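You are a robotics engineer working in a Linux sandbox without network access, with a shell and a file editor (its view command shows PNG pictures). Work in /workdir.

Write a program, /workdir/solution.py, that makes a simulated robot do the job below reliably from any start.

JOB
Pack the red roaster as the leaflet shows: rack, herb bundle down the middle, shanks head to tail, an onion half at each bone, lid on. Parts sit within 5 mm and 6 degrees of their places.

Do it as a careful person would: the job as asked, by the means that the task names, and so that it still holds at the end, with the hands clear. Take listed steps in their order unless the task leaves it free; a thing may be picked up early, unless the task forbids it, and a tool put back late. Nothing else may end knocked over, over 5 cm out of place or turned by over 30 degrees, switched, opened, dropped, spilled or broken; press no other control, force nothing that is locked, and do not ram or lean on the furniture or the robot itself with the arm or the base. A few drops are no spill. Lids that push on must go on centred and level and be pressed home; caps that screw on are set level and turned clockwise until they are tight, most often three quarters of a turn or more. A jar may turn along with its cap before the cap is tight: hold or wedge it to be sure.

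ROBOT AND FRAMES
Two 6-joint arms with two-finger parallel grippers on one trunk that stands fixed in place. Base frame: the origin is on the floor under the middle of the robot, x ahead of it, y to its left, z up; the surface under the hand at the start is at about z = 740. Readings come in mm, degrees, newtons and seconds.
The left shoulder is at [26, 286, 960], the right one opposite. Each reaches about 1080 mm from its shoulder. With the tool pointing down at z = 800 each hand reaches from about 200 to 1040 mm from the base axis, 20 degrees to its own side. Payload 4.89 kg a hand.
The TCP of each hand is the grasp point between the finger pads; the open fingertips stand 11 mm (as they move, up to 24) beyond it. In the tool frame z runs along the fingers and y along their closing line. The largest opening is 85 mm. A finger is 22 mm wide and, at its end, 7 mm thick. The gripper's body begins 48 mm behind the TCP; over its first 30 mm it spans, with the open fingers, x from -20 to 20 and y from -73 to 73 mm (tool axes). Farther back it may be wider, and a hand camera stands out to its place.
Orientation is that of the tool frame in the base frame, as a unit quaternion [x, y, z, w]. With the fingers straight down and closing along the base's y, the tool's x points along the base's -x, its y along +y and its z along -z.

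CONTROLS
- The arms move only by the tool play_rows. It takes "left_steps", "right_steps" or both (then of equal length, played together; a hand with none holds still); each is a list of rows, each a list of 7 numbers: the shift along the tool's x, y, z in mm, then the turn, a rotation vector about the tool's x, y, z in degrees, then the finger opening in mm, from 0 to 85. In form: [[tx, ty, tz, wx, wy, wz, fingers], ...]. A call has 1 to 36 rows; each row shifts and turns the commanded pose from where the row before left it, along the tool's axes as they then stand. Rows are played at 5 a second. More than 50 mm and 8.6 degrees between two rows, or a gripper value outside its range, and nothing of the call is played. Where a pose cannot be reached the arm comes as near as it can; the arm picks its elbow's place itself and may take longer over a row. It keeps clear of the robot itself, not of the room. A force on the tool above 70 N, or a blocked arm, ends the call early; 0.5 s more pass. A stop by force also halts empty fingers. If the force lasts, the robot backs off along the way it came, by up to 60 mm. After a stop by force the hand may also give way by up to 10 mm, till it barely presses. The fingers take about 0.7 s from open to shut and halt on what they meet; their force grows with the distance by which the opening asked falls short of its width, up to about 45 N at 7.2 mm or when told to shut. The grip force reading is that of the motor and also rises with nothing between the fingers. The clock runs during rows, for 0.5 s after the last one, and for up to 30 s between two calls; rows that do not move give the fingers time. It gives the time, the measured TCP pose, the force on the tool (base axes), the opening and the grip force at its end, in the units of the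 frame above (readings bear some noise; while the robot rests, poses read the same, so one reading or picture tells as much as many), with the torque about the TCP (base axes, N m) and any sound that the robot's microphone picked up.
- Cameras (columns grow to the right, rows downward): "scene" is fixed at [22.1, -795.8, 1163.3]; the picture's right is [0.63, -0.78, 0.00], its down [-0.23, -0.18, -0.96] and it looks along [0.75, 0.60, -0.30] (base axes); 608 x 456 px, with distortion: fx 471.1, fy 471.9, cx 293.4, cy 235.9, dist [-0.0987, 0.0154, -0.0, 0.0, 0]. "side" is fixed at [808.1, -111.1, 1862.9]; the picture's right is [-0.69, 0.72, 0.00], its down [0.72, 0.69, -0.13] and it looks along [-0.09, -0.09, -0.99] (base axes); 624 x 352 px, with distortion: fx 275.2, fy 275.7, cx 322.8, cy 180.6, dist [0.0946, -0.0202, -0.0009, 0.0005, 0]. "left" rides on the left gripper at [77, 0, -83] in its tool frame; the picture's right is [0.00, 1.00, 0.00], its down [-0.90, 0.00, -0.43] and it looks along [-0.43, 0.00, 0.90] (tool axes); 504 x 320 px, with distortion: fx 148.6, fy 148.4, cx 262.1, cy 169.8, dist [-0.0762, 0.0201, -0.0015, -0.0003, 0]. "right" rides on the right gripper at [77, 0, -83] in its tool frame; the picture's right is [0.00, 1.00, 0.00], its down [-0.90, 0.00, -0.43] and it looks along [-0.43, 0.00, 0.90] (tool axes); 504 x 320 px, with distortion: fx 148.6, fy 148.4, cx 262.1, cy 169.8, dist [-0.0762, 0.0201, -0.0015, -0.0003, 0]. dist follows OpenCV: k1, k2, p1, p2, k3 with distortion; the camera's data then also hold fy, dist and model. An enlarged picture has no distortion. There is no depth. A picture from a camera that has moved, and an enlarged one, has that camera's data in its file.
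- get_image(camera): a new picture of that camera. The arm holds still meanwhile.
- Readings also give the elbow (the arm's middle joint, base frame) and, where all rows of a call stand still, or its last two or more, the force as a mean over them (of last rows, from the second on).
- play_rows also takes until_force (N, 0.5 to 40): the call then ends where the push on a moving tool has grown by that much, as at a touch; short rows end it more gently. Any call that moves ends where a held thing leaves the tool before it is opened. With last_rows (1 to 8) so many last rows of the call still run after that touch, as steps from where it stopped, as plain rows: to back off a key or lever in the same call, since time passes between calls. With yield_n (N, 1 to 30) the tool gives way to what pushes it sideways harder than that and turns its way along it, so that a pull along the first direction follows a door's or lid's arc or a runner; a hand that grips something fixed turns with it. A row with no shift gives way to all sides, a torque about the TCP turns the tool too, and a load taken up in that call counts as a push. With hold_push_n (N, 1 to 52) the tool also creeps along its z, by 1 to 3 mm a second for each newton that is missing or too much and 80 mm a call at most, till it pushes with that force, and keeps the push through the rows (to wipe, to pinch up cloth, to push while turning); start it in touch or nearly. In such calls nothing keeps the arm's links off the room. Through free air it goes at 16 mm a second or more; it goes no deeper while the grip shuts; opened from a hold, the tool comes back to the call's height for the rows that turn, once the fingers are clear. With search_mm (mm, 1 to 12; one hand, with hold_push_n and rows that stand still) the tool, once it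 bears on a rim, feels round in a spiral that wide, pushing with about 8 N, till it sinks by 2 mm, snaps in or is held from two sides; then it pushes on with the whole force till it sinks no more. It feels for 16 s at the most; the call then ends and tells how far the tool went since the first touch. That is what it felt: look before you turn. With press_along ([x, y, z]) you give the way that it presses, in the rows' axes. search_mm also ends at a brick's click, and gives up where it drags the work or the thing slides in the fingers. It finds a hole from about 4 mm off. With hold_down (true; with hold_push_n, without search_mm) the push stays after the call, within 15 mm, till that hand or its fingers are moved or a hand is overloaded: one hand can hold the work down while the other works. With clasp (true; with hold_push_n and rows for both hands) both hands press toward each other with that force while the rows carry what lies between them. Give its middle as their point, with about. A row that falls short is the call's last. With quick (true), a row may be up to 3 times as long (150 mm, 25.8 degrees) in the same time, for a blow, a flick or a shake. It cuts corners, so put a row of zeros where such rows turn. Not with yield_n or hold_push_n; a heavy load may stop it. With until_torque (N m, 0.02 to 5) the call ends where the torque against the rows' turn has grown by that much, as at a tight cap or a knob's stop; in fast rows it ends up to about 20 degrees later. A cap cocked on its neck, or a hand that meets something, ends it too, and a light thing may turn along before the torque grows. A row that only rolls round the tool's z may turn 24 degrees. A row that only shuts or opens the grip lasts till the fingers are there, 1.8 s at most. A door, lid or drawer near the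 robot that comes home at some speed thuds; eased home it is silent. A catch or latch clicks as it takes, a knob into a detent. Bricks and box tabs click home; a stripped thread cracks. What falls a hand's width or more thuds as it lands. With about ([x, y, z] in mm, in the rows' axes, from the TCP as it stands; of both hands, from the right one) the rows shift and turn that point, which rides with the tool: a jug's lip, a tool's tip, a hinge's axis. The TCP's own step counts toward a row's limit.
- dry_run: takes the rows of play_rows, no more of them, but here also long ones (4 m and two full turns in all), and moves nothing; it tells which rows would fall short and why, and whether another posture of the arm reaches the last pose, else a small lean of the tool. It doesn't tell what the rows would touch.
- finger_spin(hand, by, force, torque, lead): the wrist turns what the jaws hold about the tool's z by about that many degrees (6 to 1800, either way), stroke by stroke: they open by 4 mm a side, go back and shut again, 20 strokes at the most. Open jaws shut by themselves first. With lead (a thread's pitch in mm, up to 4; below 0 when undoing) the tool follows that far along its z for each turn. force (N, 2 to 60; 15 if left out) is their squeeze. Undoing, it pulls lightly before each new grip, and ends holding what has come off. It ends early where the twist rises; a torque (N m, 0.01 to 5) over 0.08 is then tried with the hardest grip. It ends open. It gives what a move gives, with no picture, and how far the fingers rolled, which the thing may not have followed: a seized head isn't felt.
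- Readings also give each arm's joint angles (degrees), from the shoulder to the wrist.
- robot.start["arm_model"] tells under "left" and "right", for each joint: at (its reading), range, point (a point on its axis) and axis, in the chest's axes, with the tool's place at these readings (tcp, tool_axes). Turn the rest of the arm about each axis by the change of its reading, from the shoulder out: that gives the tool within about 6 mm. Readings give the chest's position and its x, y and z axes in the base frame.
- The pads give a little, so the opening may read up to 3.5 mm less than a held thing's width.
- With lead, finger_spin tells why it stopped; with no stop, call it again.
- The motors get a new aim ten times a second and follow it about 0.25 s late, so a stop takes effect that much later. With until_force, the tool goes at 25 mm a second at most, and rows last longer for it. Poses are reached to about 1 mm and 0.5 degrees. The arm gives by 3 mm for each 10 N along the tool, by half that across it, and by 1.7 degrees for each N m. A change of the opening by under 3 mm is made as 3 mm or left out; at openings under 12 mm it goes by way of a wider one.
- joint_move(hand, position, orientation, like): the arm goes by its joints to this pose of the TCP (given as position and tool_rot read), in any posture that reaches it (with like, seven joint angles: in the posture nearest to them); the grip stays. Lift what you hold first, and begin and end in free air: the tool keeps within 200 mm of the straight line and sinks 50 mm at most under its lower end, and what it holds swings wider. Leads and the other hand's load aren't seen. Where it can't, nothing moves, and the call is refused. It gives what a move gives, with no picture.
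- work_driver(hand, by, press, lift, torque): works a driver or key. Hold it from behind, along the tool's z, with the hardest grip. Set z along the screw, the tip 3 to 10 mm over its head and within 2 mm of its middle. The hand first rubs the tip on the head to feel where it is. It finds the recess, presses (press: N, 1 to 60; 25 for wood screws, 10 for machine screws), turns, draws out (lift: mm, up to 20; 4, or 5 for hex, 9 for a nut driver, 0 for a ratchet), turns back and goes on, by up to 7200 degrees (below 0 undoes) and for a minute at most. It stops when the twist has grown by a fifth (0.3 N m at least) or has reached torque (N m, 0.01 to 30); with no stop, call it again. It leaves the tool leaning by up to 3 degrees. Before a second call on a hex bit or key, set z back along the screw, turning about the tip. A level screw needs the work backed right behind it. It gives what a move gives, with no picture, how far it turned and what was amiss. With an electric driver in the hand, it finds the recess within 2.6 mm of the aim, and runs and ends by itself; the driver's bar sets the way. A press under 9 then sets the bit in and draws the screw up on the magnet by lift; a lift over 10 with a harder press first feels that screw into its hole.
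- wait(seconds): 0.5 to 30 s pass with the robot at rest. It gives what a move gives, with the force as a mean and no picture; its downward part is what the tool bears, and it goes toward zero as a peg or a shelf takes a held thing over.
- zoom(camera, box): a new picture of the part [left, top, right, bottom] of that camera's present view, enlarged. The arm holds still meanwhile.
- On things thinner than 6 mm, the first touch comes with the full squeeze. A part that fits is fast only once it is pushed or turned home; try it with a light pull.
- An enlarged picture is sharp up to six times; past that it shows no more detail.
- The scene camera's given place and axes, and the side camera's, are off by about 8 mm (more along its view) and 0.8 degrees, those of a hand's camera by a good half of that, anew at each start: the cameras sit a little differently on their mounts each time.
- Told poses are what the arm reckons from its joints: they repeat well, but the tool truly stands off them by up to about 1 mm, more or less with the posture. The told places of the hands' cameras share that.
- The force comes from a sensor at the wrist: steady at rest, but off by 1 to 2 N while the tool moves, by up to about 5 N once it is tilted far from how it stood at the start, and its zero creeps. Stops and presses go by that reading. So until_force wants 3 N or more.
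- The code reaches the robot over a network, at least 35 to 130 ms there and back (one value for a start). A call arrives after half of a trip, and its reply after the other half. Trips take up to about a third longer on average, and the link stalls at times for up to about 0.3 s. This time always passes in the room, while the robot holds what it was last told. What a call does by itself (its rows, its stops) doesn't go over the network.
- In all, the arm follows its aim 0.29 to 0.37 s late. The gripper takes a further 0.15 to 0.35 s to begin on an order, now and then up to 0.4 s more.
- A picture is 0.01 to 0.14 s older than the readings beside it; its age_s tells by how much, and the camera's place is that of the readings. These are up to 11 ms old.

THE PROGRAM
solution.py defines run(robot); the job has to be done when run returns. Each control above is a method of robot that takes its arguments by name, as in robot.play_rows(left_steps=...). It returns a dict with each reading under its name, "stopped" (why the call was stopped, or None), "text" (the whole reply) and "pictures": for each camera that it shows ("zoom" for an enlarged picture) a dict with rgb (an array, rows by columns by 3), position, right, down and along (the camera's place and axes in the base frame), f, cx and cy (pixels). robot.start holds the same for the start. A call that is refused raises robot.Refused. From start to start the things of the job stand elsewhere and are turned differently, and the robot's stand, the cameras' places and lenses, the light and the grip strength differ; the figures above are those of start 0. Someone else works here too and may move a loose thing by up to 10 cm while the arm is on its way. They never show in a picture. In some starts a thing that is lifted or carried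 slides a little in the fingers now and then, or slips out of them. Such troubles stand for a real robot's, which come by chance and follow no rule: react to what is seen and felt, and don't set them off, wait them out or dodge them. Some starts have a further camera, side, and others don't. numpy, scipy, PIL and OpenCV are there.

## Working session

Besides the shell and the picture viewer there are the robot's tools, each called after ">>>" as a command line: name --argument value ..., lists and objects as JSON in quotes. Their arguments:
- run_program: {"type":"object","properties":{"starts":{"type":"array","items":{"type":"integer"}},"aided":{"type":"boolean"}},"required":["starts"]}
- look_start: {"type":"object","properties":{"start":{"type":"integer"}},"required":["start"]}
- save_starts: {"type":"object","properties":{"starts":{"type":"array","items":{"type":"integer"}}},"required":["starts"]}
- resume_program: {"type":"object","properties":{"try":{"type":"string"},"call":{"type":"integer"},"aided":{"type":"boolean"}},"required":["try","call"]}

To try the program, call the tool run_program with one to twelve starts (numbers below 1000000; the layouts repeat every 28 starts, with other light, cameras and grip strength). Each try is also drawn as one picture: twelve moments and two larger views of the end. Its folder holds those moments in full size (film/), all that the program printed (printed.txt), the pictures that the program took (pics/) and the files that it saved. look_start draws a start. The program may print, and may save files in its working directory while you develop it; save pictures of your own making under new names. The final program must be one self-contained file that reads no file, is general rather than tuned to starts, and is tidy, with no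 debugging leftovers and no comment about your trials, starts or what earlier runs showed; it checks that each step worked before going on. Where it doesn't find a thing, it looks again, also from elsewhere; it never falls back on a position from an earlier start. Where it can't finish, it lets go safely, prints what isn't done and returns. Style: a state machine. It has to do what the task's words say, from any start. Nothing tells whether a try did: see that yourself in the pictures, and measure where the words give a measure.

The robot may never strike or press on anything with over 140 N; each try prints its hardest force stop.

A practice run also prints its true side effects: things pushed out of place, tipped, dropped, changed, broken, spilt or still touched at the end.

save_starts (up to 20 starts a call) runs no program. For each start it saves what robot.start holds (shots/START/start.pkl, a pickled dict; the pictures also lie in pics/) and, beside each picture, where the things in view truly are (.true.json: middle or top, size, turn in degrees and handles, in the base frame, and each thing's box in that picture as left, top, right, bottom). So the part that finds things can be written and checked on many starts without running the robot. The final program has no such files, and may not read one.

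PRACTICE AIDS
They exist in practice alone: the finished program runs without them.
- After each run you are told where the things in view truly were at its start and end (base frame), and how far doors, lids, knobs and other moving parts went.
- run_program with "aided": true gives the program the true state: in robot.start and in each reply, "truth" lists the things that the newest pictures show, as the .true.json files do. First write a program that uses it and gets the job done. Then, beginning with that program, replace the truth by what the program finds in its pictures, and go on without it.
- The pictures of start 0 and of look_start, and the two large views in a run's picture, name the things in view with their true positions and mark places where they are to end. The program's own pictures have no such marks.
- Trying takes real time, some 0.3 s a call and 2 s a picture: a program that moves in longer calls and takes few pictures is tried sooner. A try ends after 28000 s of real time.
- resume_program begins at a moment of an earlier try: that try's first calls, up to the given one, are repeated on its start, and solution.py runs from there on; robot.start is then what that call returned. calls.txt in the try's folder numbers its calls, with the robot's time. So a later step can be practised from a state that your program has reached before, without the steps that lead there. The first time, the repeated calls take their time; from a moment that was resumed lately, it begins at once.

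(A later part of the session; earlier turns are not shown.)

```bash
cd /workdir && cat src/c_shapes.py
```

```text
# ---------------------------------------------------------------------------------------------
# Colours

def redness(image):
    red, blue = hues(image)
    return ramp(red, 0.45, 0.75) * ramp(blue, 0.25, 0.1)


def purpleness(image):
    red, blue = hues(image)
    return ramp(red + blue, 0.25, 0.55) * ramp(blue, 0.0, 0.12)


def disc(radius):
    return cv2.getStructuringElement(cv2.MORPH_ELLIPSE, (2 * int(radius) + 1,) * 2)


def dip(chart, width):
    """How far a map lies under its surroundings, in patches up to this many pixels wide."""
    return cv2.morphologyEx(cv2.GaussianBlur(chart, (0, 0), 0.5 + width / 40), cv2.MORPH_CLOSE,
                            disc(width / 2), borderType=cv2.BORDER_REPLICATE) - chart


def brownness(image, pace):
    """Patches of brown or green on a paler and greyer ground."""
    blue = hues(cv2.GaussianBlur(image, (0, 0), 2 / pace))[1]
    contrast = dip(np.log(image.min(2) + 6.0), 90 / pace) + 1.5 * dip(blue, 90 / pace)
    return ramp(contrast, 0.6, 1.0) * ramp(blue, -0.05, -0.2) * (1 - redness(image))


# ---------------------------------------------------------------------------------------------
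# Shapes: how each kind of thing looks, what room it takes and how it can be held

BOARD = 12.0                # top of the prep board over the table
RACK_FOOT = 4.0             # floor of the roaster over the table
DECK = RACK_FOOT + PLATE    # top of the rack's plate, in the roaster
LID_SEAT = 80.0             # foot of the lid, on the roaster

Jaws = namedtuple("Jaws", "tool width")         # tool: its pose in the part's frame
Grip = namedtuple("Grip", "entry hold cost")    # the jaws as they meet the part, and as they hold it


def pinch(point, width, depth, lean=0.0, pitch=0.0, yaw=0.0, cost=0.0, skew=0.0):
    """The grip whose fingertips pass a point by this depth.

    With a skew the fingers meet the part at an angle, and swing it square as they close.
    """
    axes = turn_x(lean) @ turn_y(pitch) @ turn_z(yaw) @ DOWN @ shift(0, 0, depth - fingertip(width))
    return Grip(Jaws(shift(*point) @ turn_z(skew) @ axes, width + 0.5 * abs(skew)),
                Jaws(shift(*point) @ axes, width), cost)


def curve_normals(pixels):
    """The outward normals of a closed curve in a picture."""
    along = unit(np.roll(pixels, -1, 0) - np.roll(pixels, 1, 0))
    normals = np.c_[along[:, 1], -along[:, 0]]
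    return normals * np.sign(((pixels - pixels.mean(0)) * normals).sum())


def beyond(*overshoots):
    """The signed distance from a solid, given how far points lie past each of its faces."""
    overshoots = np.array(overshoots)
    return np.linalg.norm(np.maximum(overshoots, 0), axis=0) + np.minimum(overshoots.max(0), 0)


def box_distance(points, middle, half):
    return beyond(*(np.abs(points - middle) - half).T)


def oval_distance(points, half_x, half_y, power=3.1):
    x, y = np.abs(points[:, 0]) / half_x + 1e-6, np.abs(points[:, 1]) / half_y + 1e-6
    size = (x ** power + y ** power) ** (1 / power)
    return (size - 1) / np.hypot((x / size) ** (power - 1) / half_x, (y / size) ** (power - 1) / half_y)


class Shape:
    rest = 0.0              # height of the frame over what the part rests on
    sight = 0.0             # height, in the frame, of the plane in which the part is looked for
    band = (4, 12)          # the strip round its plan that should look different from it
    period = 180            # the turn about z after which it is the same again
    supports = (0.0,)       # heights over the table that it may rest on
    level_tilt = 2.5        # how much a level part may seem to lean
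    leeway = LOOSE
    least_share = 0.5       # of its outline, that has to fit the pictures
    firm = True             # whether it may be gripped with full force
    touch = 10.0            # N that show it has been set down

    @staticmethod
    def pallor(colour):
        """What rises across the outline, from the part to its ground."""
        return colour[..., 1:].min(-1)

    def turns(self):
        return [turn_z(yaw) for yaw in range(0, 360, self.period)]

    def hide(self, view, pose):
        """The view with this part marked as out of sight."""
        return view

    def fit(self, views, guess, leeway, spans=(10, 7, 4, 3, 2.5)):
        return fit_outline(self, views, guess, leeway, spans)

    def measure(self, views, guess):
        return self.fit(views, guess, self.leeway)

    def candidates(self, view, middle, half):
        """Level poses near a point, at its height, that suit the picture; the best come first."""
        pace, extent = 2.0, np.abs(self.plan).max() + self.band[1]
        frame = shift(middle[0], middle[1], middle[2] + self.sight)
        image, in_sight, points = rectify(view, frame, (half + extent,) * 2, pace)
        inside, around = (np.where(in_sight, chart, blind).astype(np.float32)
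                          for chart, blind in zip(self.maps(image, pace), (0.2, 0.4)))
        size = int(extent / pace) + 1
        yaws = np.arange(0, self.period, 4 if extent > 100 else 10)
        scores = []
        for yaw in yaws:
            stamp = np.zeros((2 * size + 1,) * 2, np.uint8)
            corners = (self.plan @ turn_z(yaw)[:2, :2].T / pace + size) * 8
            cv2.fillPoly(stamp, [np.round(corners).astype(np.int32)], 1, shift=3)
            away = cv2.distanceTransform(1 - stamp, cv2.DIST_L2, 3) * pace
            band = (away > self.band[0]) & (away <= self.band[1])
            scores.append(cv2.filter2D(inside, -1, stamp / stamp.sum())
                          - cv2.filter2D(around, -1, band / band.sum()))
        best, turn = np.max(scores, 0), np.argmax(scores, 0)
        best[(np.abs(points - frame[:3, 3])[..., :2] > half).any(-1)] = -1
        found = []
        while best.max() > 0.3 and len(found) < 4:
            peak = np.unravel_index(np.argmax(best), best.shape)
            found.append(level(*points[peak][:2], middle[2], yaws[turn[peak]]))
            local = apply(inverse(found[-1]), points)[..., :2]
            best[(np.abs(local) < np.abs(self.plan).max(0) + 8).all(-1)] = -1
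        return found

    def seems_level(self, pose):
        return tilt_of(pose) < self.level_tilt

    def flattened(self, views, pose, share, supports):
        """The exact pose, if the pictures show the part level on one of these supports; else None."""
        support = min(supports, key=lambda height: abs(TABLE + height + self.rest - pose[2, 3]))
        guess = level(pose[0, 3], pose[1, 3], TABLE + support + self.rest, yaw_of(pose))
        off = abs(guess[2, 3] - pose[2, 3])
        if off > 9 or tilt_of(pose) > max(14 * (not self.firm), self.level_tilt):
            return None
        flat, flat_share = self.fit(views, guess, FLAT, (7, 4, 3, 2.5))
        return flat if off < 4.5 and self.seems_level(pose) or flat_share > share - 0.05 else None

    def righted(self, pose):
        """The pose, at the origin and without yaw, in which to lay the part on the table."""
        return shift(0, 0, self.rest)


class Roaster(Shape):
    """Known by the inner edge of its red rim. The frame lies in its foot, x along its length."""

    name, size, slack, sight, band = "roaster", 145.0, 1.0, 87.3, (0, 7)
    leeway = FLAT
    points = oval(120.4, 85.6, 3.09, 160) + [0, 0, sight]
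    plan = points[:, :2]

    def outline(self, view, pose):
        return self.points, -curve_normals(view.project(apply(pose, self.points)))

    def maps(self, image, pace):
        line = np.maximum(redness(image), ramp(dip(-hues(image)[0], 12 / pace), 0.06, 0.16))
        return 1 - redness(image), 1 - cv2.dilate(line, disc(3 / pace))

    def measure(self, views, guess):
        return self.fit(views, placed(guess, (guess[0, 3], guess[1, 3], TABLE)), FLAT)

    def distance(self, points):
        flare = 0.1 * np.clip(points[:, 2], 0, 88)
        wall = np.abs(oval_distance(points, 111.6 + flare, 76.8 + flare) - 2.3) - 2.3
        return np.minimum(beyond(wall, points[:, 2] - 88),
                          box_distance(np.abs(points), (133, 0, 76), (12, 36, 7)))


class Lid(Shape):
    """Known by the bead round its edge. The frame lies in its foot, x along its length."""

    name, size, slack, sight, band = "lid", 130.0, 1.5, 9.3, (3, 14)
    supports, touch = (0.0, LID_SEAT), 12.0
    points = oval(121.4, 86.4, 3.15, 160) + [0, 0, sight]
    plan = oval(126.3, 91.3, 3.15, 60)[:, :2]

    @staticmethod
    def pallor(colour):
        return 150 * (colour[..., 1] + 4) / (colour[..., 0] + 4)

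    def outline(self, view, pose):
        pixels = view.project(apply(pose, self.points))
        normals = curve_normals(pixels)
        return self.points - 4.9 * sight_planes(view, pixels, normals)[0] @ pose[:3, :3], normals

    def maps(self, image, pace):
        return (redness(image),) * 2

    def distance(self, points):
        return np.minimum(beyond(oval_distance(points, 126.3, 91.3), points[:, 2] - 34),
                          box_distance(points, (0, 0, 40), (19, 19, 20)))

    def grips(self, pose):
        return [pinch((0, 0, 52), 37.5, 18, yaw=yaw, cost=0.3 * (yaw != 0)) for yaw in (0, 90)]


class Rack(Shape):
    """Known by its holes. The frame lies in the top of its plate, x along its length."""

    name, size, rest, supports, touch = "rack", 115.0, PLATE, (0.0, RACK_FOOT), 9.0
    points = oval(109.5, 74.5, 3.1, 60)

    def candidates(self, view, middle, half):
        found = find_holes(view, shift(*middle), (half + self.size,) * 2)
        return [found[0]] if found else []

    def fit(self, views, guess, leeway, spans=None):
        sightings = []
        for view in views:
            spots = hole_spots(view, guess, (self.size, 80))
            if len(spots):
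                points = hole_points(HOLES)
                miss, index = cKDTree(spots).query(apply(guess, points))
                sightings.append((view, points[miss < 7], view.project(spots[index[miss < 7]])))
        if sum(len(points) for _, points, _ in sightings) < 8:
            return guess, 0.0
        pose, good = fit_holes(sightings, guess, leeway)
        in_sight = sum(view.sees(view.project(apply(pose, hole_points(HOLES)))).sum() for view in views)
        return pose, good.sum() / max(in_sight, 15)

    def distance(self, points):
        return box_distance(np.abs(points), (79, 0, 26), (13, 2, 27))

    def grips(self, pose):
        return [pinch((-79, 0, 30), 4.0, 14, yaw=yaw) for yaw in (0, 180)]


class Food(Shape):
    """A solid of rings round an axis, with the frame in its middle.

    A ring is its place on the axis, its radius, and the radius's waves: cos, sin and cos 2.
    """

    supports, level_tilt, firm, touch = (0.0, BOARD), 5.0, False, 3.5
    axis, rings = np.eye(4), ()

    def __init__(self):
        rings = np.array([ring + (0,) * (5 - len(ring)) for ring in self.rings], float)
        run = np.r_[0, np.cumsum(np.hypot(*np.diff(rings[:, :2], axis=0).T))]
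        self.profile = np.stack([np.interp(np.linspace(0, run[-1], int(run[-1] / 2)), run, column)
                                 for column in rings.T], 1)
        self.angles = np.arange(0.0, 360.0, 5.0)
        cos, sin = np.cos(np.radians(self.angles)), np.sin(np.radians(self.angles))
        radii = self.profile[:, 1:] @ [np.ones_like(cos), cos, sin, cos * cos - sin * sin]
        along = self.profile[:, :1] + np.zeros_like(radii)
        self.skin = apply(self.axis, np.stack([along, radii * cos, radii * sin], -1))
        self.skin[..., 2] = np.maximum(self.skin[..., 2], -self.rest)
        self.points = self.skin.reshape(-1, 3)
        self.plan = cv2.convexHull(self.points[:, :2].astype(np.float32))[:, 0]
        self.size = float(np.linalg.norm(self.points, axis=1).max())

    def ring(self, along):
        """The radius at places on the axis, and the two offsets of the ring's middle."""
        return [np.interp(along, self.profile[:, 0], column) for column in self.profile.T[1:4]]

    def silhouette(self, view, pose):
        pixels = view.project(apply(pose, self.skin))
        mask = np.zeros(view.free.shape, np.uint8)
        for ring in range(0, len(pixels) - 1, 2):
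            fill_hull(mask, pixels[ring:ring + 3].reshape(-1, 2), 1)
        return mask, pixels.reshape(-1, 2)

    def hide(self, view, pose):
        view = copy.copy(view)
        view.free = view.free * (1 - self.silhouette(view, pose)[0])
        return view

    def outline(self, view, pose):
        mask, pixels = self.silhouette(view, pose)
        contours = cv2.findContours(mask, cv2.RETR_EXTERNAL, cv2.CHAIN_APPROX_NONE)[0]
        if not contours or len(max(contours, key=len)) < 30:
            return np.zeros((0, 3)), np.zeros((0, 2))
        curve = gaussian_filter1d(max(contours, key=len)[:, 0] * 1.0, 3, axis=0, mode="wrap")
        normals = curve_normals(curve)
        keep = np.nonzero(((curve > 3) & (curve < view.size - 4)).all(1))[0][::1 + len(curve) // 200]
        nearest = cKDTree(pixels).query(curve[keep] + 12 * normals[keep])[1]
        return self.points[nearest], normals[keep]

    def distance(self, points):
        along, y, z = apply(self.axis.T, points).T
        radius, middle_y, middle_z = self.ring(along)
        return beyond(np.hypot(y - middle_y, z - middle_z) - radius - 1.0,
                      np.abs(along) - self.profile[-1, 0])


class Shank(Food):
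    """x runs to the bone; upright, the herb crust lies between +y and +z."""

    name, slack, period, rest, least_share = "shank", 2.0, 360, 26.0, 0.42
    leeway = (40, 40, 40, 0.02, 20, 40)
    rings = (
        (-62.5, 4.2, 0.2, -2.0), (-59, 12.3, 1.0, -2.8), (-55, 17.0, 1.1, -3.4, -0.5),
        (-50, 20.3, 1.2, -3.0, -0.9), (-44, 23.4, 1.2, -2.8, -1.1), (-37, 24.8, 0.8, -2.9, -1.6),
        (-30, 25.4, 0.6, -3.5, -1.3), (-22, 26.1, 1.2, -3.7, -0.3), (-14, 24.7, 1.2, -2.7, -0.3),
        (-6, 22.7, 1.8, -1.6, -0.8), (2, 20.0, 1.4, -1.9, -1.2), (10, 17.7, 0.9, -2.3, -1.0),
        (18, 15.4, -0.2, -2.9), (26, 13.0, 1.0, -3.3), (34, 10.9, 2.8, -3.5), (41, 9.5, 1.5, -2.7),
        (46, 7.7, 1.6, -2.5), (50, 5.3, 1.2, -3.6), (54, 5.2, 1.1, -4.0), (58, 6.6, 1.1, -4.2),
        (62.5, 6.7, 1.2, -4.0),
    )

    def maps(self, image, pace):
        return (brownness(image, pace),) * 2

    def crust_turn(self, views, pose):
        """The turn about x that lays the model's crust on the one seen."""
        skin = self.skin[(self.profile[:, 0] > -50) & (self.profile[:, 0] < 28)]
        points, outward = apply(pose, skin), unit(skin * [0, 1, 1]) @ pose[:3, :3].T
        votes = np.zeros(len(self.angles))
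        for view in views:
            pixels = view.project(points)
            facing = ramp((outward * unit(view.eye - points)).sum(-1), 0.2, 0.6) * view.sees(pixels)
            red, blue = np.subtract(hues(sample(view.colour, pixels)), view.cast()[:, None, None])
            votes += (facing * ramp(blue, 0.0, -0.25) * np.clip((0.14 - red) / 0.1, -1, 1)).sum(0)
        turns = np.arange(-180.0, 180.0)
        crust = ramp(np.abs(wrap(self.angles - 45 - turns[:, None])), 58, 42)
        return turn_x(turns[np.argmax(crust @ votes)])

    def measure(self, views, guess):
        pose, share = self.fit(views, guess, self.leeway)
        return self.fit(views, pose @ self.crust_turn(views, pose), self.leeway, (6, 4, 2.5))

    def seems_level(self, pose):
        return abs(pitch_of(pose)) < 3.5

    def righted(self, pose):
        """A shank on its side is rolled back in steps that the wrist can lean through."""
        roll = roll_of(pose)
        rolled = turn_x(0.0 if abs(roll) < 58 else roll - np.sign(roll) * min(56, abs(roll) / 2 + 12))
        return shift(0, 0, -apply(rolled, self.points)[:, 2].min()) @ rolled

    def grips(self, pose):
        found = []
        for along, lean, pitch, depth, yaw in itertools.product(
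                (-22, -8, 5, 15), np.arange(-28, 29, 7), (0, -12, 12, -25, 25), (4, 8), (0, 180)):
            lean = lean - roll_of(pose)
            middle = np.r_[along, self.ring(along)[1:]]
            axes = turn_x(lean) @ turn_y(pitch)
            local = (self.points - middle) @ axes[:3, :3]
            across = local[(np.abs(local[:, 0]) < 11) & (local[:, 2] > -depth), 1]
            middle += axes[:3, 1] * (across.max() + across.min()) / 2
            cost = 0.03 * abs(along + 20) + 0.1 * (8 - depth)
            found.append(pinch(middle, np.ptp(across) + 1.5, depth, lean, pitch, yaw, cost))
        return found


class Onion(Food):
    """z runs from the flat base up to the cut face."""

    name, slack, period, rest, axis = "onion half", 1.2, 10, 14.0, turn_y(-90)
    leeway, least_share = (40, 40, 40, 15, 15, 0.02), 0.45
    rings = ((-14, 20.7), (-9, 22.0), (-4, 22.2), (0, 21.4), (4, 20.3), (9, 18.2), (14, 14.5))
    face = oval(14.4, 14.4, 2, 48) + [0, 0, 14]

    def outline(self, view, pose):
        """The outline of the skin, and the edge of the cut face where skin shows beyond it."""
        points, normals = super().outline(view, pose)
        eye = unit(apply(inverse(pose), view.eye))
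        skin = points[:, 2] < 12
        shows = (unit(self.face + [0, 0, 4]) @ eye > 0.25) & (eye[2] > 0.4)
        inward = -curve_normals(view.project(apply(pose, self.face)))
        return np.r_[points[skin], self.face[shows]], np.r_[normals[skin], inward[shows]]

    def maps(self, image, pace):
        purple = purpleness(image)
        pink = ramp(np.add(*hues(image)), 0.06, 0.16) * cv2.dilate(purple, disc(25 / pace))
        return pink * (1 - redness(image)), purple

    def grips(self, pose):
        return [pinch((along, 0, -6), width, 8 - height, lean, pitch, yaw,
                      cost=0.15 * (height - 5) + 0.05 * along)
                for (height, width), (pitch, along), lean, yaw in itertools.product(
                    ((5, 45.5), (10, 45.0), (15, 42.5)), ((0, 0), (-5, 0), (-10, 4), (-24, 0)),
                    (0, -4, 4), (0, 180))]


class Herb(Food):
    """x runs along the bundle."""

    name, slack, rest, band = "herb bundle", 1.5, 9.0, (4, 18)
    leeway = (40, 40, 40, 0.02, 20, 40)
    rings = ((-45, 4.0), (-41, 6.8), (-36, 8.8), (36, 8.8), (41, 6.8), (45, 4.0))

    def maps(self, image, pace):
        brown = brownness(image, pace)
        green = brown * ramp(np.add(*hues(image)), -0.2, -0.4)
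        return brown * cv2.dilate(green, disc(4 / pace)), brown

    def grips(self, pose):
        square = [pinch((along, 0, 0), 19.5, depth, lean, pitch, cost=0.06 * abs(along) + 0.5 * (5 - depth))
                  for along, lean, pitch, depth in itertools.product(
                      (0, -12, 12, -24, 24), range(-21, 22, 7), range(-40, 41, 10), (5, 2.5, 0))]
        far = [pinch((-22, 0, 0), 19.5, depth, 0, pitch, cost=4 + 0.04 * abs(skew), skew=skew)
               for (pitch, depth), skew in itertools.product(
                   ((-30, 1), (-40, 0), (-50, -1)), (-15, 15, -30, 30, -45, 45))]
        return square + far


ROASTER, LID, RACK, SHANK, ONION, HERB = Roaster(), Lid(), Rack(), Shank(), Onion(), Herb()


def crossing(views, points):
    """Where two cameras' lines of sight through these points meet, and by how much they miss."""
    first, second = (unit(point - view.eye) for view, point in zip(views, points))
    far = np.linalg.lstsq(np.c_[first, -second], views[1].eye - views[0].eye, rcond=None)[0]
    ends = views[0].eye + far[0] * first, views[1].eye + far[1] * second
    return (ends[0] + ends[1]) / 2, np.linalg.norm(ends[0] - ends[1])


def locate(shape, views, middle, half):
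    """Every pose near a point in which two pictures show this shape: (pose, share), best first."""
    found, lift = [], np.array([0, 0, shape.sight])
    for support in shape.supports if np.ptp(shape.supports) > 20 else [np.mean(shape.supports)]:
        place = middle[0], middle[1], TABLE + support + shape.rest
        for first, second in itertools.product(*(shape.candidates(view, place, half) for view in views)):
            point, miss = crossing(views, (first[:3, 3] + lift, second[:3, 3] + lift))
            if miss < 10 and -20 < point[2] - shape.sight - place[2] < 90:
                found.append(shape.measure(views, placed(first, point - lift)))
    return sorted((fit for fit in found if fit[1] > shape.least_share
                   and fit[0][2, 3] > TABLE + shape.rest - 8), key=lambda fit: -fit[1])
```

```bash
cd /workdir && cat src/d_plan.py
```

```text
# ---------------------------------------------------------------------------------------------
# Planning how to take a part from where it lies to where it should lie

ROOMY = 12.0                # more clearance than this gains nothing
APPROACH = 60.0             # the hand comes and goes along its fingers, over this length
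LIFT = 70.0                 # a part has to be within reach up to this far over where it rests

Stance = namedtuple("Stance", "cost pose floor")    # pose: of the part
Plan = namedtuple("Plan", "grip start goal pick_margin put_margin")


class Thing:
    """A part that has been seen."""

    def __init__(self, shape, pose):
        self.shape, self.pose = shape, pose
        self.home = pose            # where it last stood on the table
        self.is_level = False
        self.mishaps = self.corrections = 0


def raised(pose, height):
    return shift(0, 0, height) @ pose


def backed(pose):
    return pose @ shift(0, 0, -APPROACH)


@functools.lru_cache(maxsize=None)
def gripper_points(opening):
    """Points all over the fingers, and on the connector, camera and wrist behind them."""
    points = [(x, side * y, z)
              for half, corners in finger_blocks(opening)
              for a, b in zip(corners, corners[1:] + corners[:1])
              for y, z in np.linspace(a, b, int(np.hypot(*np.subtract(a, b)) / 5) + 1, False)
              for x in np.linspace(-half, half, 5) for side in (1, -1)]
    points += itertools.product((-54, -42, -31), (-20, 0, 20), (-73, -92, -111))
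    points += [(x, y, z) for x, z in ((85, -73), (97, -95), (64, -83)) for y in (-13, 0, 13)]
    return np.r_[points, oval(38, 38, 2, 16) + [0, 0, -93]]


def clearance(points, things):
    """The least distance from these points to these things, up to ROOMY."""
    points, room = points[points[:, 2] < TABLE + 105], ROOMY
    for thing in things:
        near = points[np.hypot(*(points - thing.pose[:3, 3]).T[:2]) < thing.shape.size + ROOMY]
        if len(near):
            room = min(room, thing.shape.distance(apply(inverse(thing.pose), near)).min())
    return room


def hand_room(tool, opening, floor, others):
    """The clearance of the gripper at a pose and as it rises from there, and its lowest point."""
    points = apply(tool, gripper_points(round(opening)))
    lowest = points[:, 2].min()
    if lowest < floor + 1.5:
        return -np.inf, lowest
    tips = points[points[:, 2] < lowest + 10]
    return clearance(np.r_[points, tips + [0, 0, 12], tips + [0, 0, 24]], others), lowest


def stance(shape, pose, cost=0.0):
    """A part that is not level may lean on something, with the table under the rest of it."""
    floor = apply(pose, shape.points)[:, 2].min() if tilt_of(pose) < 1 else TABLE
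    return Stance(cost, pose, max(floor, TABLE))


def best_stance(arm, jaws, stances, others, least_room, kerb, budget):
    """The cheapest of these stances for the jaws, with its full cost; None if all are over budget.

    Under the height kerb the fingers might meet an edge that is not known.
    """
    best = None
    for cost, pose, floor in stances:
        tool = pose @ jaws.tool
        cost += (tilt_of(tool @ DOWN) / 30) ** 2 + 0.004 * abs(arm.reach(tool)[1])
        if cost < budget and all(map(arm.reaches, (tool, raised(tool, LIFT), backed(tool)))):
            room, lowest = hand_room(tool, jaws.width + 4, floor, others)
            if room >= least_room:
                cost += 12 / (room + 3) + 0.15 * max(0.0, max(floor + 4, kerb) - lowest)
                if cost < budget:
                    best, budget = Stance(cost, pose, floor), cost
    return best


def finger_margin(jaws, held, others):
    """How far to open each finger from the part: as near to it as to anything else."""
    def least_gap(margin):
        opening = jaws.width + 2 * margin
        return min(margin, hand_room(held.pose @ jaws.tool, opening, held.floor, others)[0])

    return max((2, 3, 4, 6, 8), key=least_gap)


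def plan_transfer(arm, thing, goals, others, least_room):
    """The best grip by which an arm can take a thing to one of these stances, or None.

    After mishaps with the thing the choice is varied, so that the same grip is not tried again.
    """
    shape, chance = thing.shape, np.random.default_rng(thing.mishaps)
    starts = [stance(shape, thing.pose @ turn) for turn in shape.turns()]
    grips = [grip._replace(cost=grip.cost + chance.uniform(0, 0.5 * thing.mishaps))
             for grip in shape.grips(thing.pose)]
    best, budget = None, np.inf
    for grip in sorted(grips, key=lambda grip: grip.cost):
        put = best_stance(arm, grip.hold, goals, others, least_room, TABLE, budget - grip.cost)
        pick = put and best_stance(arm, grip.entry, starts, others, least_room, TABLE + BOARD + 2,
                                   budget - grip.cost - put.cost)
        if pick:
            best, budget = (grip, pick, put), grip.cost + put.cost + pick.cost
    if best is None:
        return None
    grip, pick, put = best
    return Plan(grip, pick.pose, put.pose,
                finger_margin(grip.entry, pick, others), finger_margin(grip.hold, put, others))
```

```bash
cd /workdir && cat src/e_job.py
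```

```text
# ---------------------------------------------------------------------------------------------
# The job

Slot = namedtuple("Slot", "name shape pose")        # pose: in the roaster's frame

SLOTS = (
    Slot("rack", RACK, shift(0, 0, DECK)),
    Slot("herb bundle", HERB, shift(0, 0, DECK + HERB.rest)),
    Slot("left shank", SHANK, level(-28, 41, DECK + SHANK.rest, 0)),
    Slot("right shank", SHANK, level(28, -41, DECK + SHANK.rest, 180)),
    Slot("far onion half", ONION, shift(70, 38, DECK + ONION.rest)),
    Slot("near onion half", ONION, shift(-70, -38, DECK + ONION.rest)),
    Slot("lid", LID, shift(0, 0, LID_SEAT)),
)
COUNTS = {ROASTER: 1, LID: 1, RACK: 1, SHANK: 2, ONION: 2, HERB: 1}

FIRST_LOOKS = ((800, -50), (800, 200), (800, -350), (680, -50), (900, 50))
SQUEEZE = 12.0              # N on food: enough to hold it level, far from harming it
MOST_SETBACKS, MOST_TRANSFERS = 25, 45


class Job:
    """A state machine. Each state is a method that returns the next one, or None at the end."""

    def __init__(self, robot):
        self.robot = robot
        self.left, self.right = Arm(robot, "left"), Arm(robot, "right")
        self.arm = self.left
        self.things = []
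        self.hints = {}             # for each shape, where to begin looking for a missing one
        self.filled = {}            # for each filled slot's name, the thing in it
        self.spots = []             # places where food may be put down: (position, cost)
        self.row = None             # where the rack stood at first
        self.calibrated = []
        self.thing, self.slots, self.arms, self.plan = None, [], [], None
        self.in_hand = None         # pose of the held thing in the tool frame
        self.setbacks = self.transfers = 0

    def run(self):
        state = self.find_rack
        while state:
            try:
                state = state()
            except (Retry, self.robot.Refused) as trouble:
                print(f"Setback: {trouble}")
                self.setbacks += 1
                if self.setbacks > MOST_SETBACKS + 3:
                    break
                state = self.recover if self.setbacks <= MOST_SETBACKS else self.finish
            except GiveUp as reason:
                print(f"Cannot go on: {reason}")
                state = self.finish
        missing = [slot.name for slot in SLOTS if slot.name not in self.filled]
        print("Not in place: " + ", ".join(missing) if missing else "The roaster is packed.")

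    # -- What is known ---------------------------------------------------------------------

    def known(self, shape):
        return [thing for thing in self.things if thing.shape is shape]

    def lacks(self, shape):
        return len(self.known(shape)) < COUNTS[shape]

    def others(self, thing):
        return [other for other in self.things if other is not thing]

    def forget(self, thing):
        self.things = self.others(thing)
        self.hints[thing.shape] = thing.pose[:2, 3]
        self.filled = {name: other for name, other in self.filled.items() if other is not thing}

    @property
    def roaster(self):
        return self.known(ROASTER)[0]

    def in_roaster(self, pose):
        return not self.lacks(ROASTER) and oval_distance(
            apply(inverse(self.roaster.pose), [pose[:3, 3]]), 121, 86)[0] < 0

    def contents(self):
        return [thing for thing in self.things
                if thing.shape is not ROASTER and self.in_roaster(thing.pose)]

    def move_roaster(self, pose):
        """Take a new measure of the roaster; what lies in it goes along."""
        pose = min((pose @ turn for turn in ROASTER.turns()),
                   key=lambda turned: abs(wrap(yaw_of(turned) - yaw_of(self.roaster.pose))))
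        change = pose @ inverse(self.roaster.pose)
        for thing in self.contents() + [self.roaster]:
            thing.pose = change @ thing.pose

    def fills(self, thing, slot):
        """Whether a thing lies well in a slot. At first it has to lie better than is asked."""
        error = inverse(self.roaster.pose @ slot.pose) @ thing.pose
        turned = 0.0 if thing.shape is ONION else abs(wrap(yaw_of(error), thing.shape.period))
        settled = thing.corrections >= 2 or self.filled.get(slot.name) is thing
        most_off, most_turned = (4.0, 5.0) if settled else (3.0, 3.5)
        return (thing.shape is slot.shape and thing.is_level
                and np.linalg.norm(error[:3, 3]) < most_off and turned < most_turned)

    # -- Looking ---------------------------------------------------------------------------

    def use(self, arm):
        if arm is not self.arm:
            self.arm.park()
            self.arm = arm

    def nearer_arm(self, point):
        """The right arm, which serves the roaster, unless the point is too far for it."""
        spare = [arm.reach(placed(DOWN, point))[0] for arm in (self.right, self.left)]
        return self.right if spare[0] > min(-30.0, spare[1]) else self.left

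    def look(self, arm, point, radius, distance, slant=8.0, aside=0.0, swing=0.0):
        self.use(arm)
        arm.go(arm.viewpoint(point, distance, slant, aside, swing))
        return arm.picture(ball(point, radius, 30))

    def look_twice(self, arm, point, radius, distance, aside):
        first = aside if arm.pose[1, 3] > point[1] else -aside
        return [self.look(arm, point, radius, distance, aside=angle) for angle in (first, -first)]

    def without_others(self, views, thing):
        for other in self.others(thing):
            views = [other.shape.hide(view, other.pose) for view in views]
        return views

    def refit(self, thing, views):
        """Measure a thing in two pictures. False if they do not show it near its last place."""
        shape, views = thing.shape, self.without_others(views, thing)
        fits = [shape.measure(views, thing.pose)] + locate(shape, views, thing.pose[:3, 3], 30)
        pose, share = max(fits, key=lambda fit: fit[1])
        if share < shape.least_share or gap(pose, thing.pose) > 45:
            return False
        supports = (DECK,) if self.in_roaster(pose) and not shape.firm else shape.supports
        flat = shape.flattened(views, pose, share, supports)
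        thing.pose, thing.is_level = (pose, False) if flat is None else (flat, True)
        return True

    def find_rim(self, views):
        """The roaster's pose, near its last one, and the share of its rim that fits."""
        last = self.roaster.pose
        guesses = [last] + ROASTER.candidates(views[0], last[:3, 3], 120)[:2]
        return max((ROASTER.measure(views, guess) for guess in guesses), key=lambda fit: fit[1])

    def scan(self, point, half):
        """Look for whatever is missing, round a point of the table."""
        point = np.r_[point, TABLE + 25]
        views = self.look_twice(self.nearer_arm(point), point, half + 10, 200 + 0.85 * half, 16)
        for shape in COUNTS:
            for pose, _ in locate(shape, views, point, half) if self.lacks(shape) else ():
                taken = any(gap(pose, thing.pose) < 60 if shape.firm else
                            thing.shape.distance(apply(inverse(thing.pose), [pose[:3, 3]]))[0] < 0
                            for thing in self.things if thing.shape is shape or not shape.firm)
                if self.lacks(shape) and not taken:
                    self.things.append(Thing(shape, pose))

    def search(self, shape):
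        """Scan the likeliest place for a shape, then more and more of the table."""
        hint = self.hints[shape]
        places = [(self.row[0] + dx, y) for dx in (-130, 90) for y in range(-520, 521, 208)]
        places.sort(key=lambda place: np.linalg.norm(place - hint))
        for place, half in [(hint, 240), (hint, 130)] + [(place, 160) for place in places]:
            if not self.lacks(shape):
                break
            self.scan(np.minimum(place, [self.row[0] + 160, 560]), half)

    # -- Handling --------------------------------------------------------------------------

    def squeeze_gently(self, widest, narrowest):
        """Close in small steps until the fingers press with about SQUEEZE."""
        arm = self.arm
        arm.fingers(widest + 1)
        while arm.squeeze < 2 and arm.asked > max(narrowest - 14, 12):
            arm.fingers(arm.asked - 3)
        for _ in range(3):
            if 2 <= arm.squeeze < SQUEEZE - 2:
                tighter = arm.asked - min(3.0, (SQUEEZE - arm.squeeze) / 4.0)
                arm.fingers(arm.asked + 3.2)
                arm.fingers(tighter)

    def holds(self):
        """Whether the thing is in the hand. A grip on food that has slackened is taken up."""
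        arm = self.arm
        if arm.squeeze < 4 and arm.asked > 12:
            arm.fingers(arm.asked - 3)
        return arm.squeeze > 2.5 and arm.opening > 0.5 * self.plan.grip.hold.width

    def check_hold(self):
        if not self.holds():
            raise Retry(f"the {self.thing.shape.name} has left the hand")

    def hover(self, tool):
        return self.arm.within_reach(raised(tool, max(0.0, TRAVEL - tool[2, 3])))

    def rise(self):
        """Lift the hand clear of everything, straight up for a start."""
        start = self.arm.pose
        if start[2, 3] < TRAVEL - 10:
            self.arm.move(raised(start, min(LIFT, TRAVEL - start[2, 3])), self.hover(start), step=20)

    def feel_down(self, tool):
        """Lower the load toward a tool pose until it rests. Gives how far over the pose that is."""
        arm, touch = self.arm, self.thing.shape.touch
        arm.go(self.hover(tool))
        if arm.move(raised(tool, LIFT), raised(tool, 6), step=3.0, until_force=touch):
            self.check_hold()
            arm.go(raised(arm.pose, 6))
        arm.move(raised(tool, 4), raised(tool, -12), step=0.8, until_force=touch)
        return arm.pose[2, 3] - tool[2, 3]

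    def let_go(self, margin):
        arm = self.arm
        self.thing.pose, self.in_hand = arm.pose @ self.in_hand, None
        arm.fingers(arm.opening + 2 * margin + 1)
        arm.go(backed(arm.pose), step=10)
        self.rise()

    def spare_places(self):
        """Stances in which to put the thing down away from the roaster, for a better grip later."""
        thing, shape = self.thing, self.thing.shape
        if shape.firm:
            return [stance(shape, thing.home @ turn) for turn in shape.turns()]
        chance, stances = np.random.default_rng(self.transfers), []
        for (spot, cost), yaw in itertools.product(self.spots, range(0, 360, 30)):
            pose = level(*spot, yaw) @ shape.righted(thing.pose)
            cost += chance.uniform(0, 0.5 * thing.mishaps) + 0.008 * min(
                (abs(wrap(yaw - yaw_of(self.roaster.pose @ slot.pose), shape.period))
                 for slot in self.slots), default=0)
            if clearance(apply(pose, shape.points[::7]), self.others(thing)) > 8:
                stances.append(stance(shape, pose, cost))
        return stances

    # -- States ----------------------------------------------------------------------------

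    def find_rack(self):
        for x, y in FIRST_LOOKS:
            point = np.array([x, y, TABLE + PLATE])
            view = self.look(self.nearer_arm(point), point, 260, 480, 18)
            for pose in RACK.candidates(view, point, 220):
                self.things = [Thing(RACK, placed(pose, (*pose[:2, 3], point[2])))]
                return self.calibrate
        raise GiveUp("the rack is nowhere to be seen")

    def calibrate(self):
        """Find how each camera sits on its hand, from pictures of the rack."""
        rack, = self.things
        for arm in (self.right, self.left):
            if arm in self.calibrated:
                continue
            swing, sightings = 70 - 12 * (self.setbacks % 4), []
            for distance, slant, turn in ((420, 15, 0), (300, 30, -swing), (260, 42, 0),
                                          (300, 30, swing), (200, 8, 0)):
                view = self.look(arm, rack.pose[:3, 3], 125, distance, slant, swing=turn)
                found = find_holes(view, placed(np.eye(4), rack.pose[:3, 3]), (150, 150))
                if found:
                    sightings.append((view, *found[1:]))
            mount, pose, miss = calibrate(sightings) if len(sightings) >= 4 else (None, None, np.inf)
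            if miss > 0.8 + 0.2 * self.setbacks:
                raise Retry("the pictures of the rack do not agree")
            arm.mount, rack.pose = mount, pose
            self.calibrated.append(arm)
        x, y = self.row = rack.pose[:2, 3]
        self.hints = {shape: np.array([x, y - 300] if shape.firm else [x + 20, y + 190])
                      for shape in COUNTS}
        return self.take_stock

    def take_stock(self):
        """Find everything that is missing. Food that is not needed yet can wait."""
        for shape in reversed(COUNTS):
            self.search(shape)
        if self.lacks(ROASTER):
            raise GiveUp("the roaster is nowhere to be seen")
        if not self.spots:
            near = max(self.roaster.pose[0, 3] - 70, self.row[0] - 105)
            self.spots = [((near + dx, self.row[1], TABLE), dx / 60) for dx in (0, 70, 140)]
        return self.inspect

    def inspect(self):
        """Measure the roaster and what lies in it or on it."""
        roaster = self.roaster
        covers = [thing for thing in self.contents() if thing.shape.firm and thing.pose[2, 3] > TABLE + 45]
        arm = self.right
        views = self.look_twice(arm, roaster.pose[:3, 3] + [0, 0, 70], 150, 260, 20 if covers else 12)
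        if not covers:
            pose, share = self.find_rim(views)
            if share < ROASTER.least_share:
                self.forget(roaster)
                raise Retry("the roaster is not where it was")
            self.move_roaster(pose)
        food = [thing for thing in self.contents() if not thing.shape.firm]
        for thing in covers or food or self.contents():
            if not self.refit(thing, views):
                self.forget(thing)
                raise Retry(f"the {thing.shape.name} is not to be seen in the roaster")
        self.filled = {slot.name: thing for slot in SLOTS for thing in self.contents()
                       if self.fills(thing, slot)}
        return self.choose

    def choose(self):
        """Take the leaflet's first step that is not done, and a thing to do it with."""
        empty = [slot for slot in SLOTS if slot.name not in self.filled]
        if not empty:
            return self.finish
        self.transfers += 1
        if self.transfers > MOST_TRANSFERS:
            raise GiveUp("too many attempts")
        shape = empty[0].shape
        self.slots = [slot for slot in empty if slot.shape is shape]
        loose = [thing for thing in self.known(shape) if thing not in self.filled.values()]
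        if not loose:
            raise GiveUp(f"no {shape.name} is to be seen")
        strays = [thing for thing in self.contents()
                  if thing.shape is not shape and thing not in self.filled.values()]
        if strays:
            loose, self.slots = [max(strays, key=lambda thing: thing.pose[2, 3])], []
        return self.aim_at(min(loose, key=lambda thing: gap(thing.pose, self.roaster.pose)))

    def aim_at(self, thing):
        self.thing = thing
        first = self.right if thing.shape.firm else self.nearer_arm(thing.pose[:3, 3])
        self.arms = [first, self.left if first is self.right else self.right]
        return self.measure

    def measure(self):
        """Look closely at the thing, with the camera of the arm that is to take it."""
        thing, shape = self.thing, self.thing.shape
        if self.in_roaster(thing.pose):
            thing.corrections += 1
            self.arms = [self.right]
            self.use(self.right)
            return self.make_plan
        views = self.look_twice(self.arms[0], thing.pose[:3, 3], shape.size + 25,
                                max(230, 190 + shape.size), 20 if shape.firm else 25)
        if not self.refit(thing, views):
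            self.forget(thing)
            print(f"The {shape.name} is not where it was.")
            return self.take_stock
        if shape.firm and thing.is_level:
            thing.home = thing.pose
        return self.make_plan

    def make_plan(self):
        thing, arm, others = self.thing, self.arms[0], self.others(self.thing)
        least_room = max(-1.5, 1.0 - 0.5 * thing.mishaps)
        goals = [stance(thing.shape, self.roaster.pose @ slot.pose @ turn,
                        0.005 * gap(thing.pose, self.roaster.pose @ slot.pose))
                 for slot in self.slots for turn in thing.shape.turns()]
        self.plan = None
        if arm is self.right and thing.is_level and goals:
            self.plan = plan_transfer(arm, thing, goals, others, least_room)
            thing.mishaps += self.plan is None
        self.plan = self.plan or plan_transfer(arm, thing, self.spare_places(), others, least_room)
        if self.plan:
            return self.grasp
        self.arms.pop(0)
        if self.arms:
            return self.measure
        thing.mishaps += 1
        near = [other for other in others if not other.shape.firm and gap(other.pose, thing.pose) < 110
                and other not in self.filled.values()]
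        if not near or not self.slots:
            raise Retry(f"no way to take the {thing.shape.name}")
        self.slots = []
        return self.aim_at(min(near, key=lambda other: gap(other.pose, thing.pose)))

    def grasp(self):
        arm, thing, plan = self.arm, self.thing, self.plan
        shape, (entry, hold, _) = thing.shape, plan.grip
        tool = plan.start @ entry.tool
        arm.asked = entry.width + 2 * plan.pick_margin
        arm.go(self.hover(backed(tool)))
        arm.go(backed(tool), step=4.0, until_force=6.0)
        views = self.without_others([arm.picture(ball(thing.pose[:3, 3], shape.size + 20, 30))], thing)
        pose, share = shape.fit(views, plan.start, (10, 10, 1, 0.5, 0.5, 10), (8, 5, 3, 2.5))
        if (share < 0.7 * shape.least_share or gap(pose, plan.start) > 5) and thing.mishaps % 3 < 2:
            raise Retry(f"the {shape.name} has moved")
        if arm.move(tool, step=2.5, until_force=5.0) and gap3(arm.pose, tool) > 3:
            raise Retry(f"the fingers met something on their way to the {shape.name}")
        if shape.firm:
            arm.fingers(0)
        else:
            self.squeeze_gently(entry.width, hold.width)
        if arm.squeeze < 4 or not max(hold.width - 8, hold.width / 2) < arm.opening < entry.width + 6:
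            raise Retry(f"the fingers have not closed on the {shape.name} as they should")
        self.in_hand = shift(*(inverse(arm.pose) @ tool)[:3, 3] * [1, 0, 1]) @ inverse(hold.tool)
        return self.carry

    def carry(self):
        """Bring the thing over its goal, and see that both are still as they were."""
        arm, thing, shape = self.arm, self.thing, self.thing.shape
        if not shape.firm and thing.is_level and thing.pose[2, 3] > TABLE + shape.rest + 6 \
                and not self.in_roaster(thing.pose):
            self.spots.append(((*thing.pose[:2, 3], TABLE + BOARD), 3.0))
        self.forget(thing)
        self.things.append(thing)
        arm.go(raised(arm.pose, LIFT), self.hover(arm.pose), step=20)
        self.check_hold()
        arm.go(self.hover(self.plan.goal @ inverse(self.in_hand)), step=30, turn=6)
        self.check_hold()
        thing.pose = arm.pose @ self.in_hand
        views = self.without_others([arm.picture(ball(thing.pose[:3, 3], shape.size + 10, 25))], thing)
        if shape is not LID:
            pose, share = shape.fit(views, thing.pose, (8, 1, 4, 1, 10, 2), (8, 5, 3, 2.5))
            slide = untwist(inverse(thing.pose) @ pose)
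            if share > 0.7 * shape.least_share and (
                    shape is RACK or np.linalg.norm(slide[:3]) > 5 or np.linalg.norm(slide[3:]) > 7):
                self.in_hand = inverse(arm.pose) @ pose
        if not shape.firm and self.in_roaster(self.plan.goal):
            view = shape.hide(arm.picture(apply(self.roaster.pose, ROASTER.points)), thing.pose)
            pose, share = self.find_rim([view])
            if (share < 0.35 or gap(pose, self.roaster.pose) > 5) and thing.mishaps % 3 < 2:
                raise Retry("the roaster has moved")
        return self.set_down

    def set_down(self):
        packing = self.in_roaster(self.plan.goal)
        height = self.feel_down(self.plan.goal @ inverse(self.in_hand))
        if packing and height > 8:
            raise Retry(f"the {self.thing.shape.name} met something over its place")
        self.let_go(self.plan.put_margin)
        return self.inspect if packing or self.in_roaster(self.plan.start) else self.choose

    def put_back(self):
        self.rise()
        self.feel_down(self.plan.start @ inverse(self.in_hand))
        self.let_go(self.plan.pick_margin)

    def recover(self):
        """Get the hand empty and clear, and doubt what was near it."""
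        if len(self.calibrated) < 2:
            return self.find_rack
        self.empty_hand()
        if self.thing:
            self.thing.mishaps += 1
        return self.take_stock

    def empty_hand(self):
        arm = self.arm
        if self.in_hand is not None and self.holds():
            self.put_back()
        elif self.in_hand is not None:
            self.thing.pose, self.in_hand = arm.pose @ self.in_hand, None
            self.forget(self.thing)
        if arm.pose[2, 3] < TRAVEL - 40:
            arm.fingers(max(arm.opening + 6, 20))
            arm.move(arm.pose @ shift(0, 0, -30), step=10)
        self.rise()

    def finish(self):
        self.empty_hand()
        self.arm.park()


def gap3(a, b):
    return np.linalg.norm(a[:3, 3] - b[:3, 3])


def run(robot):
    Job(robot).run()
```

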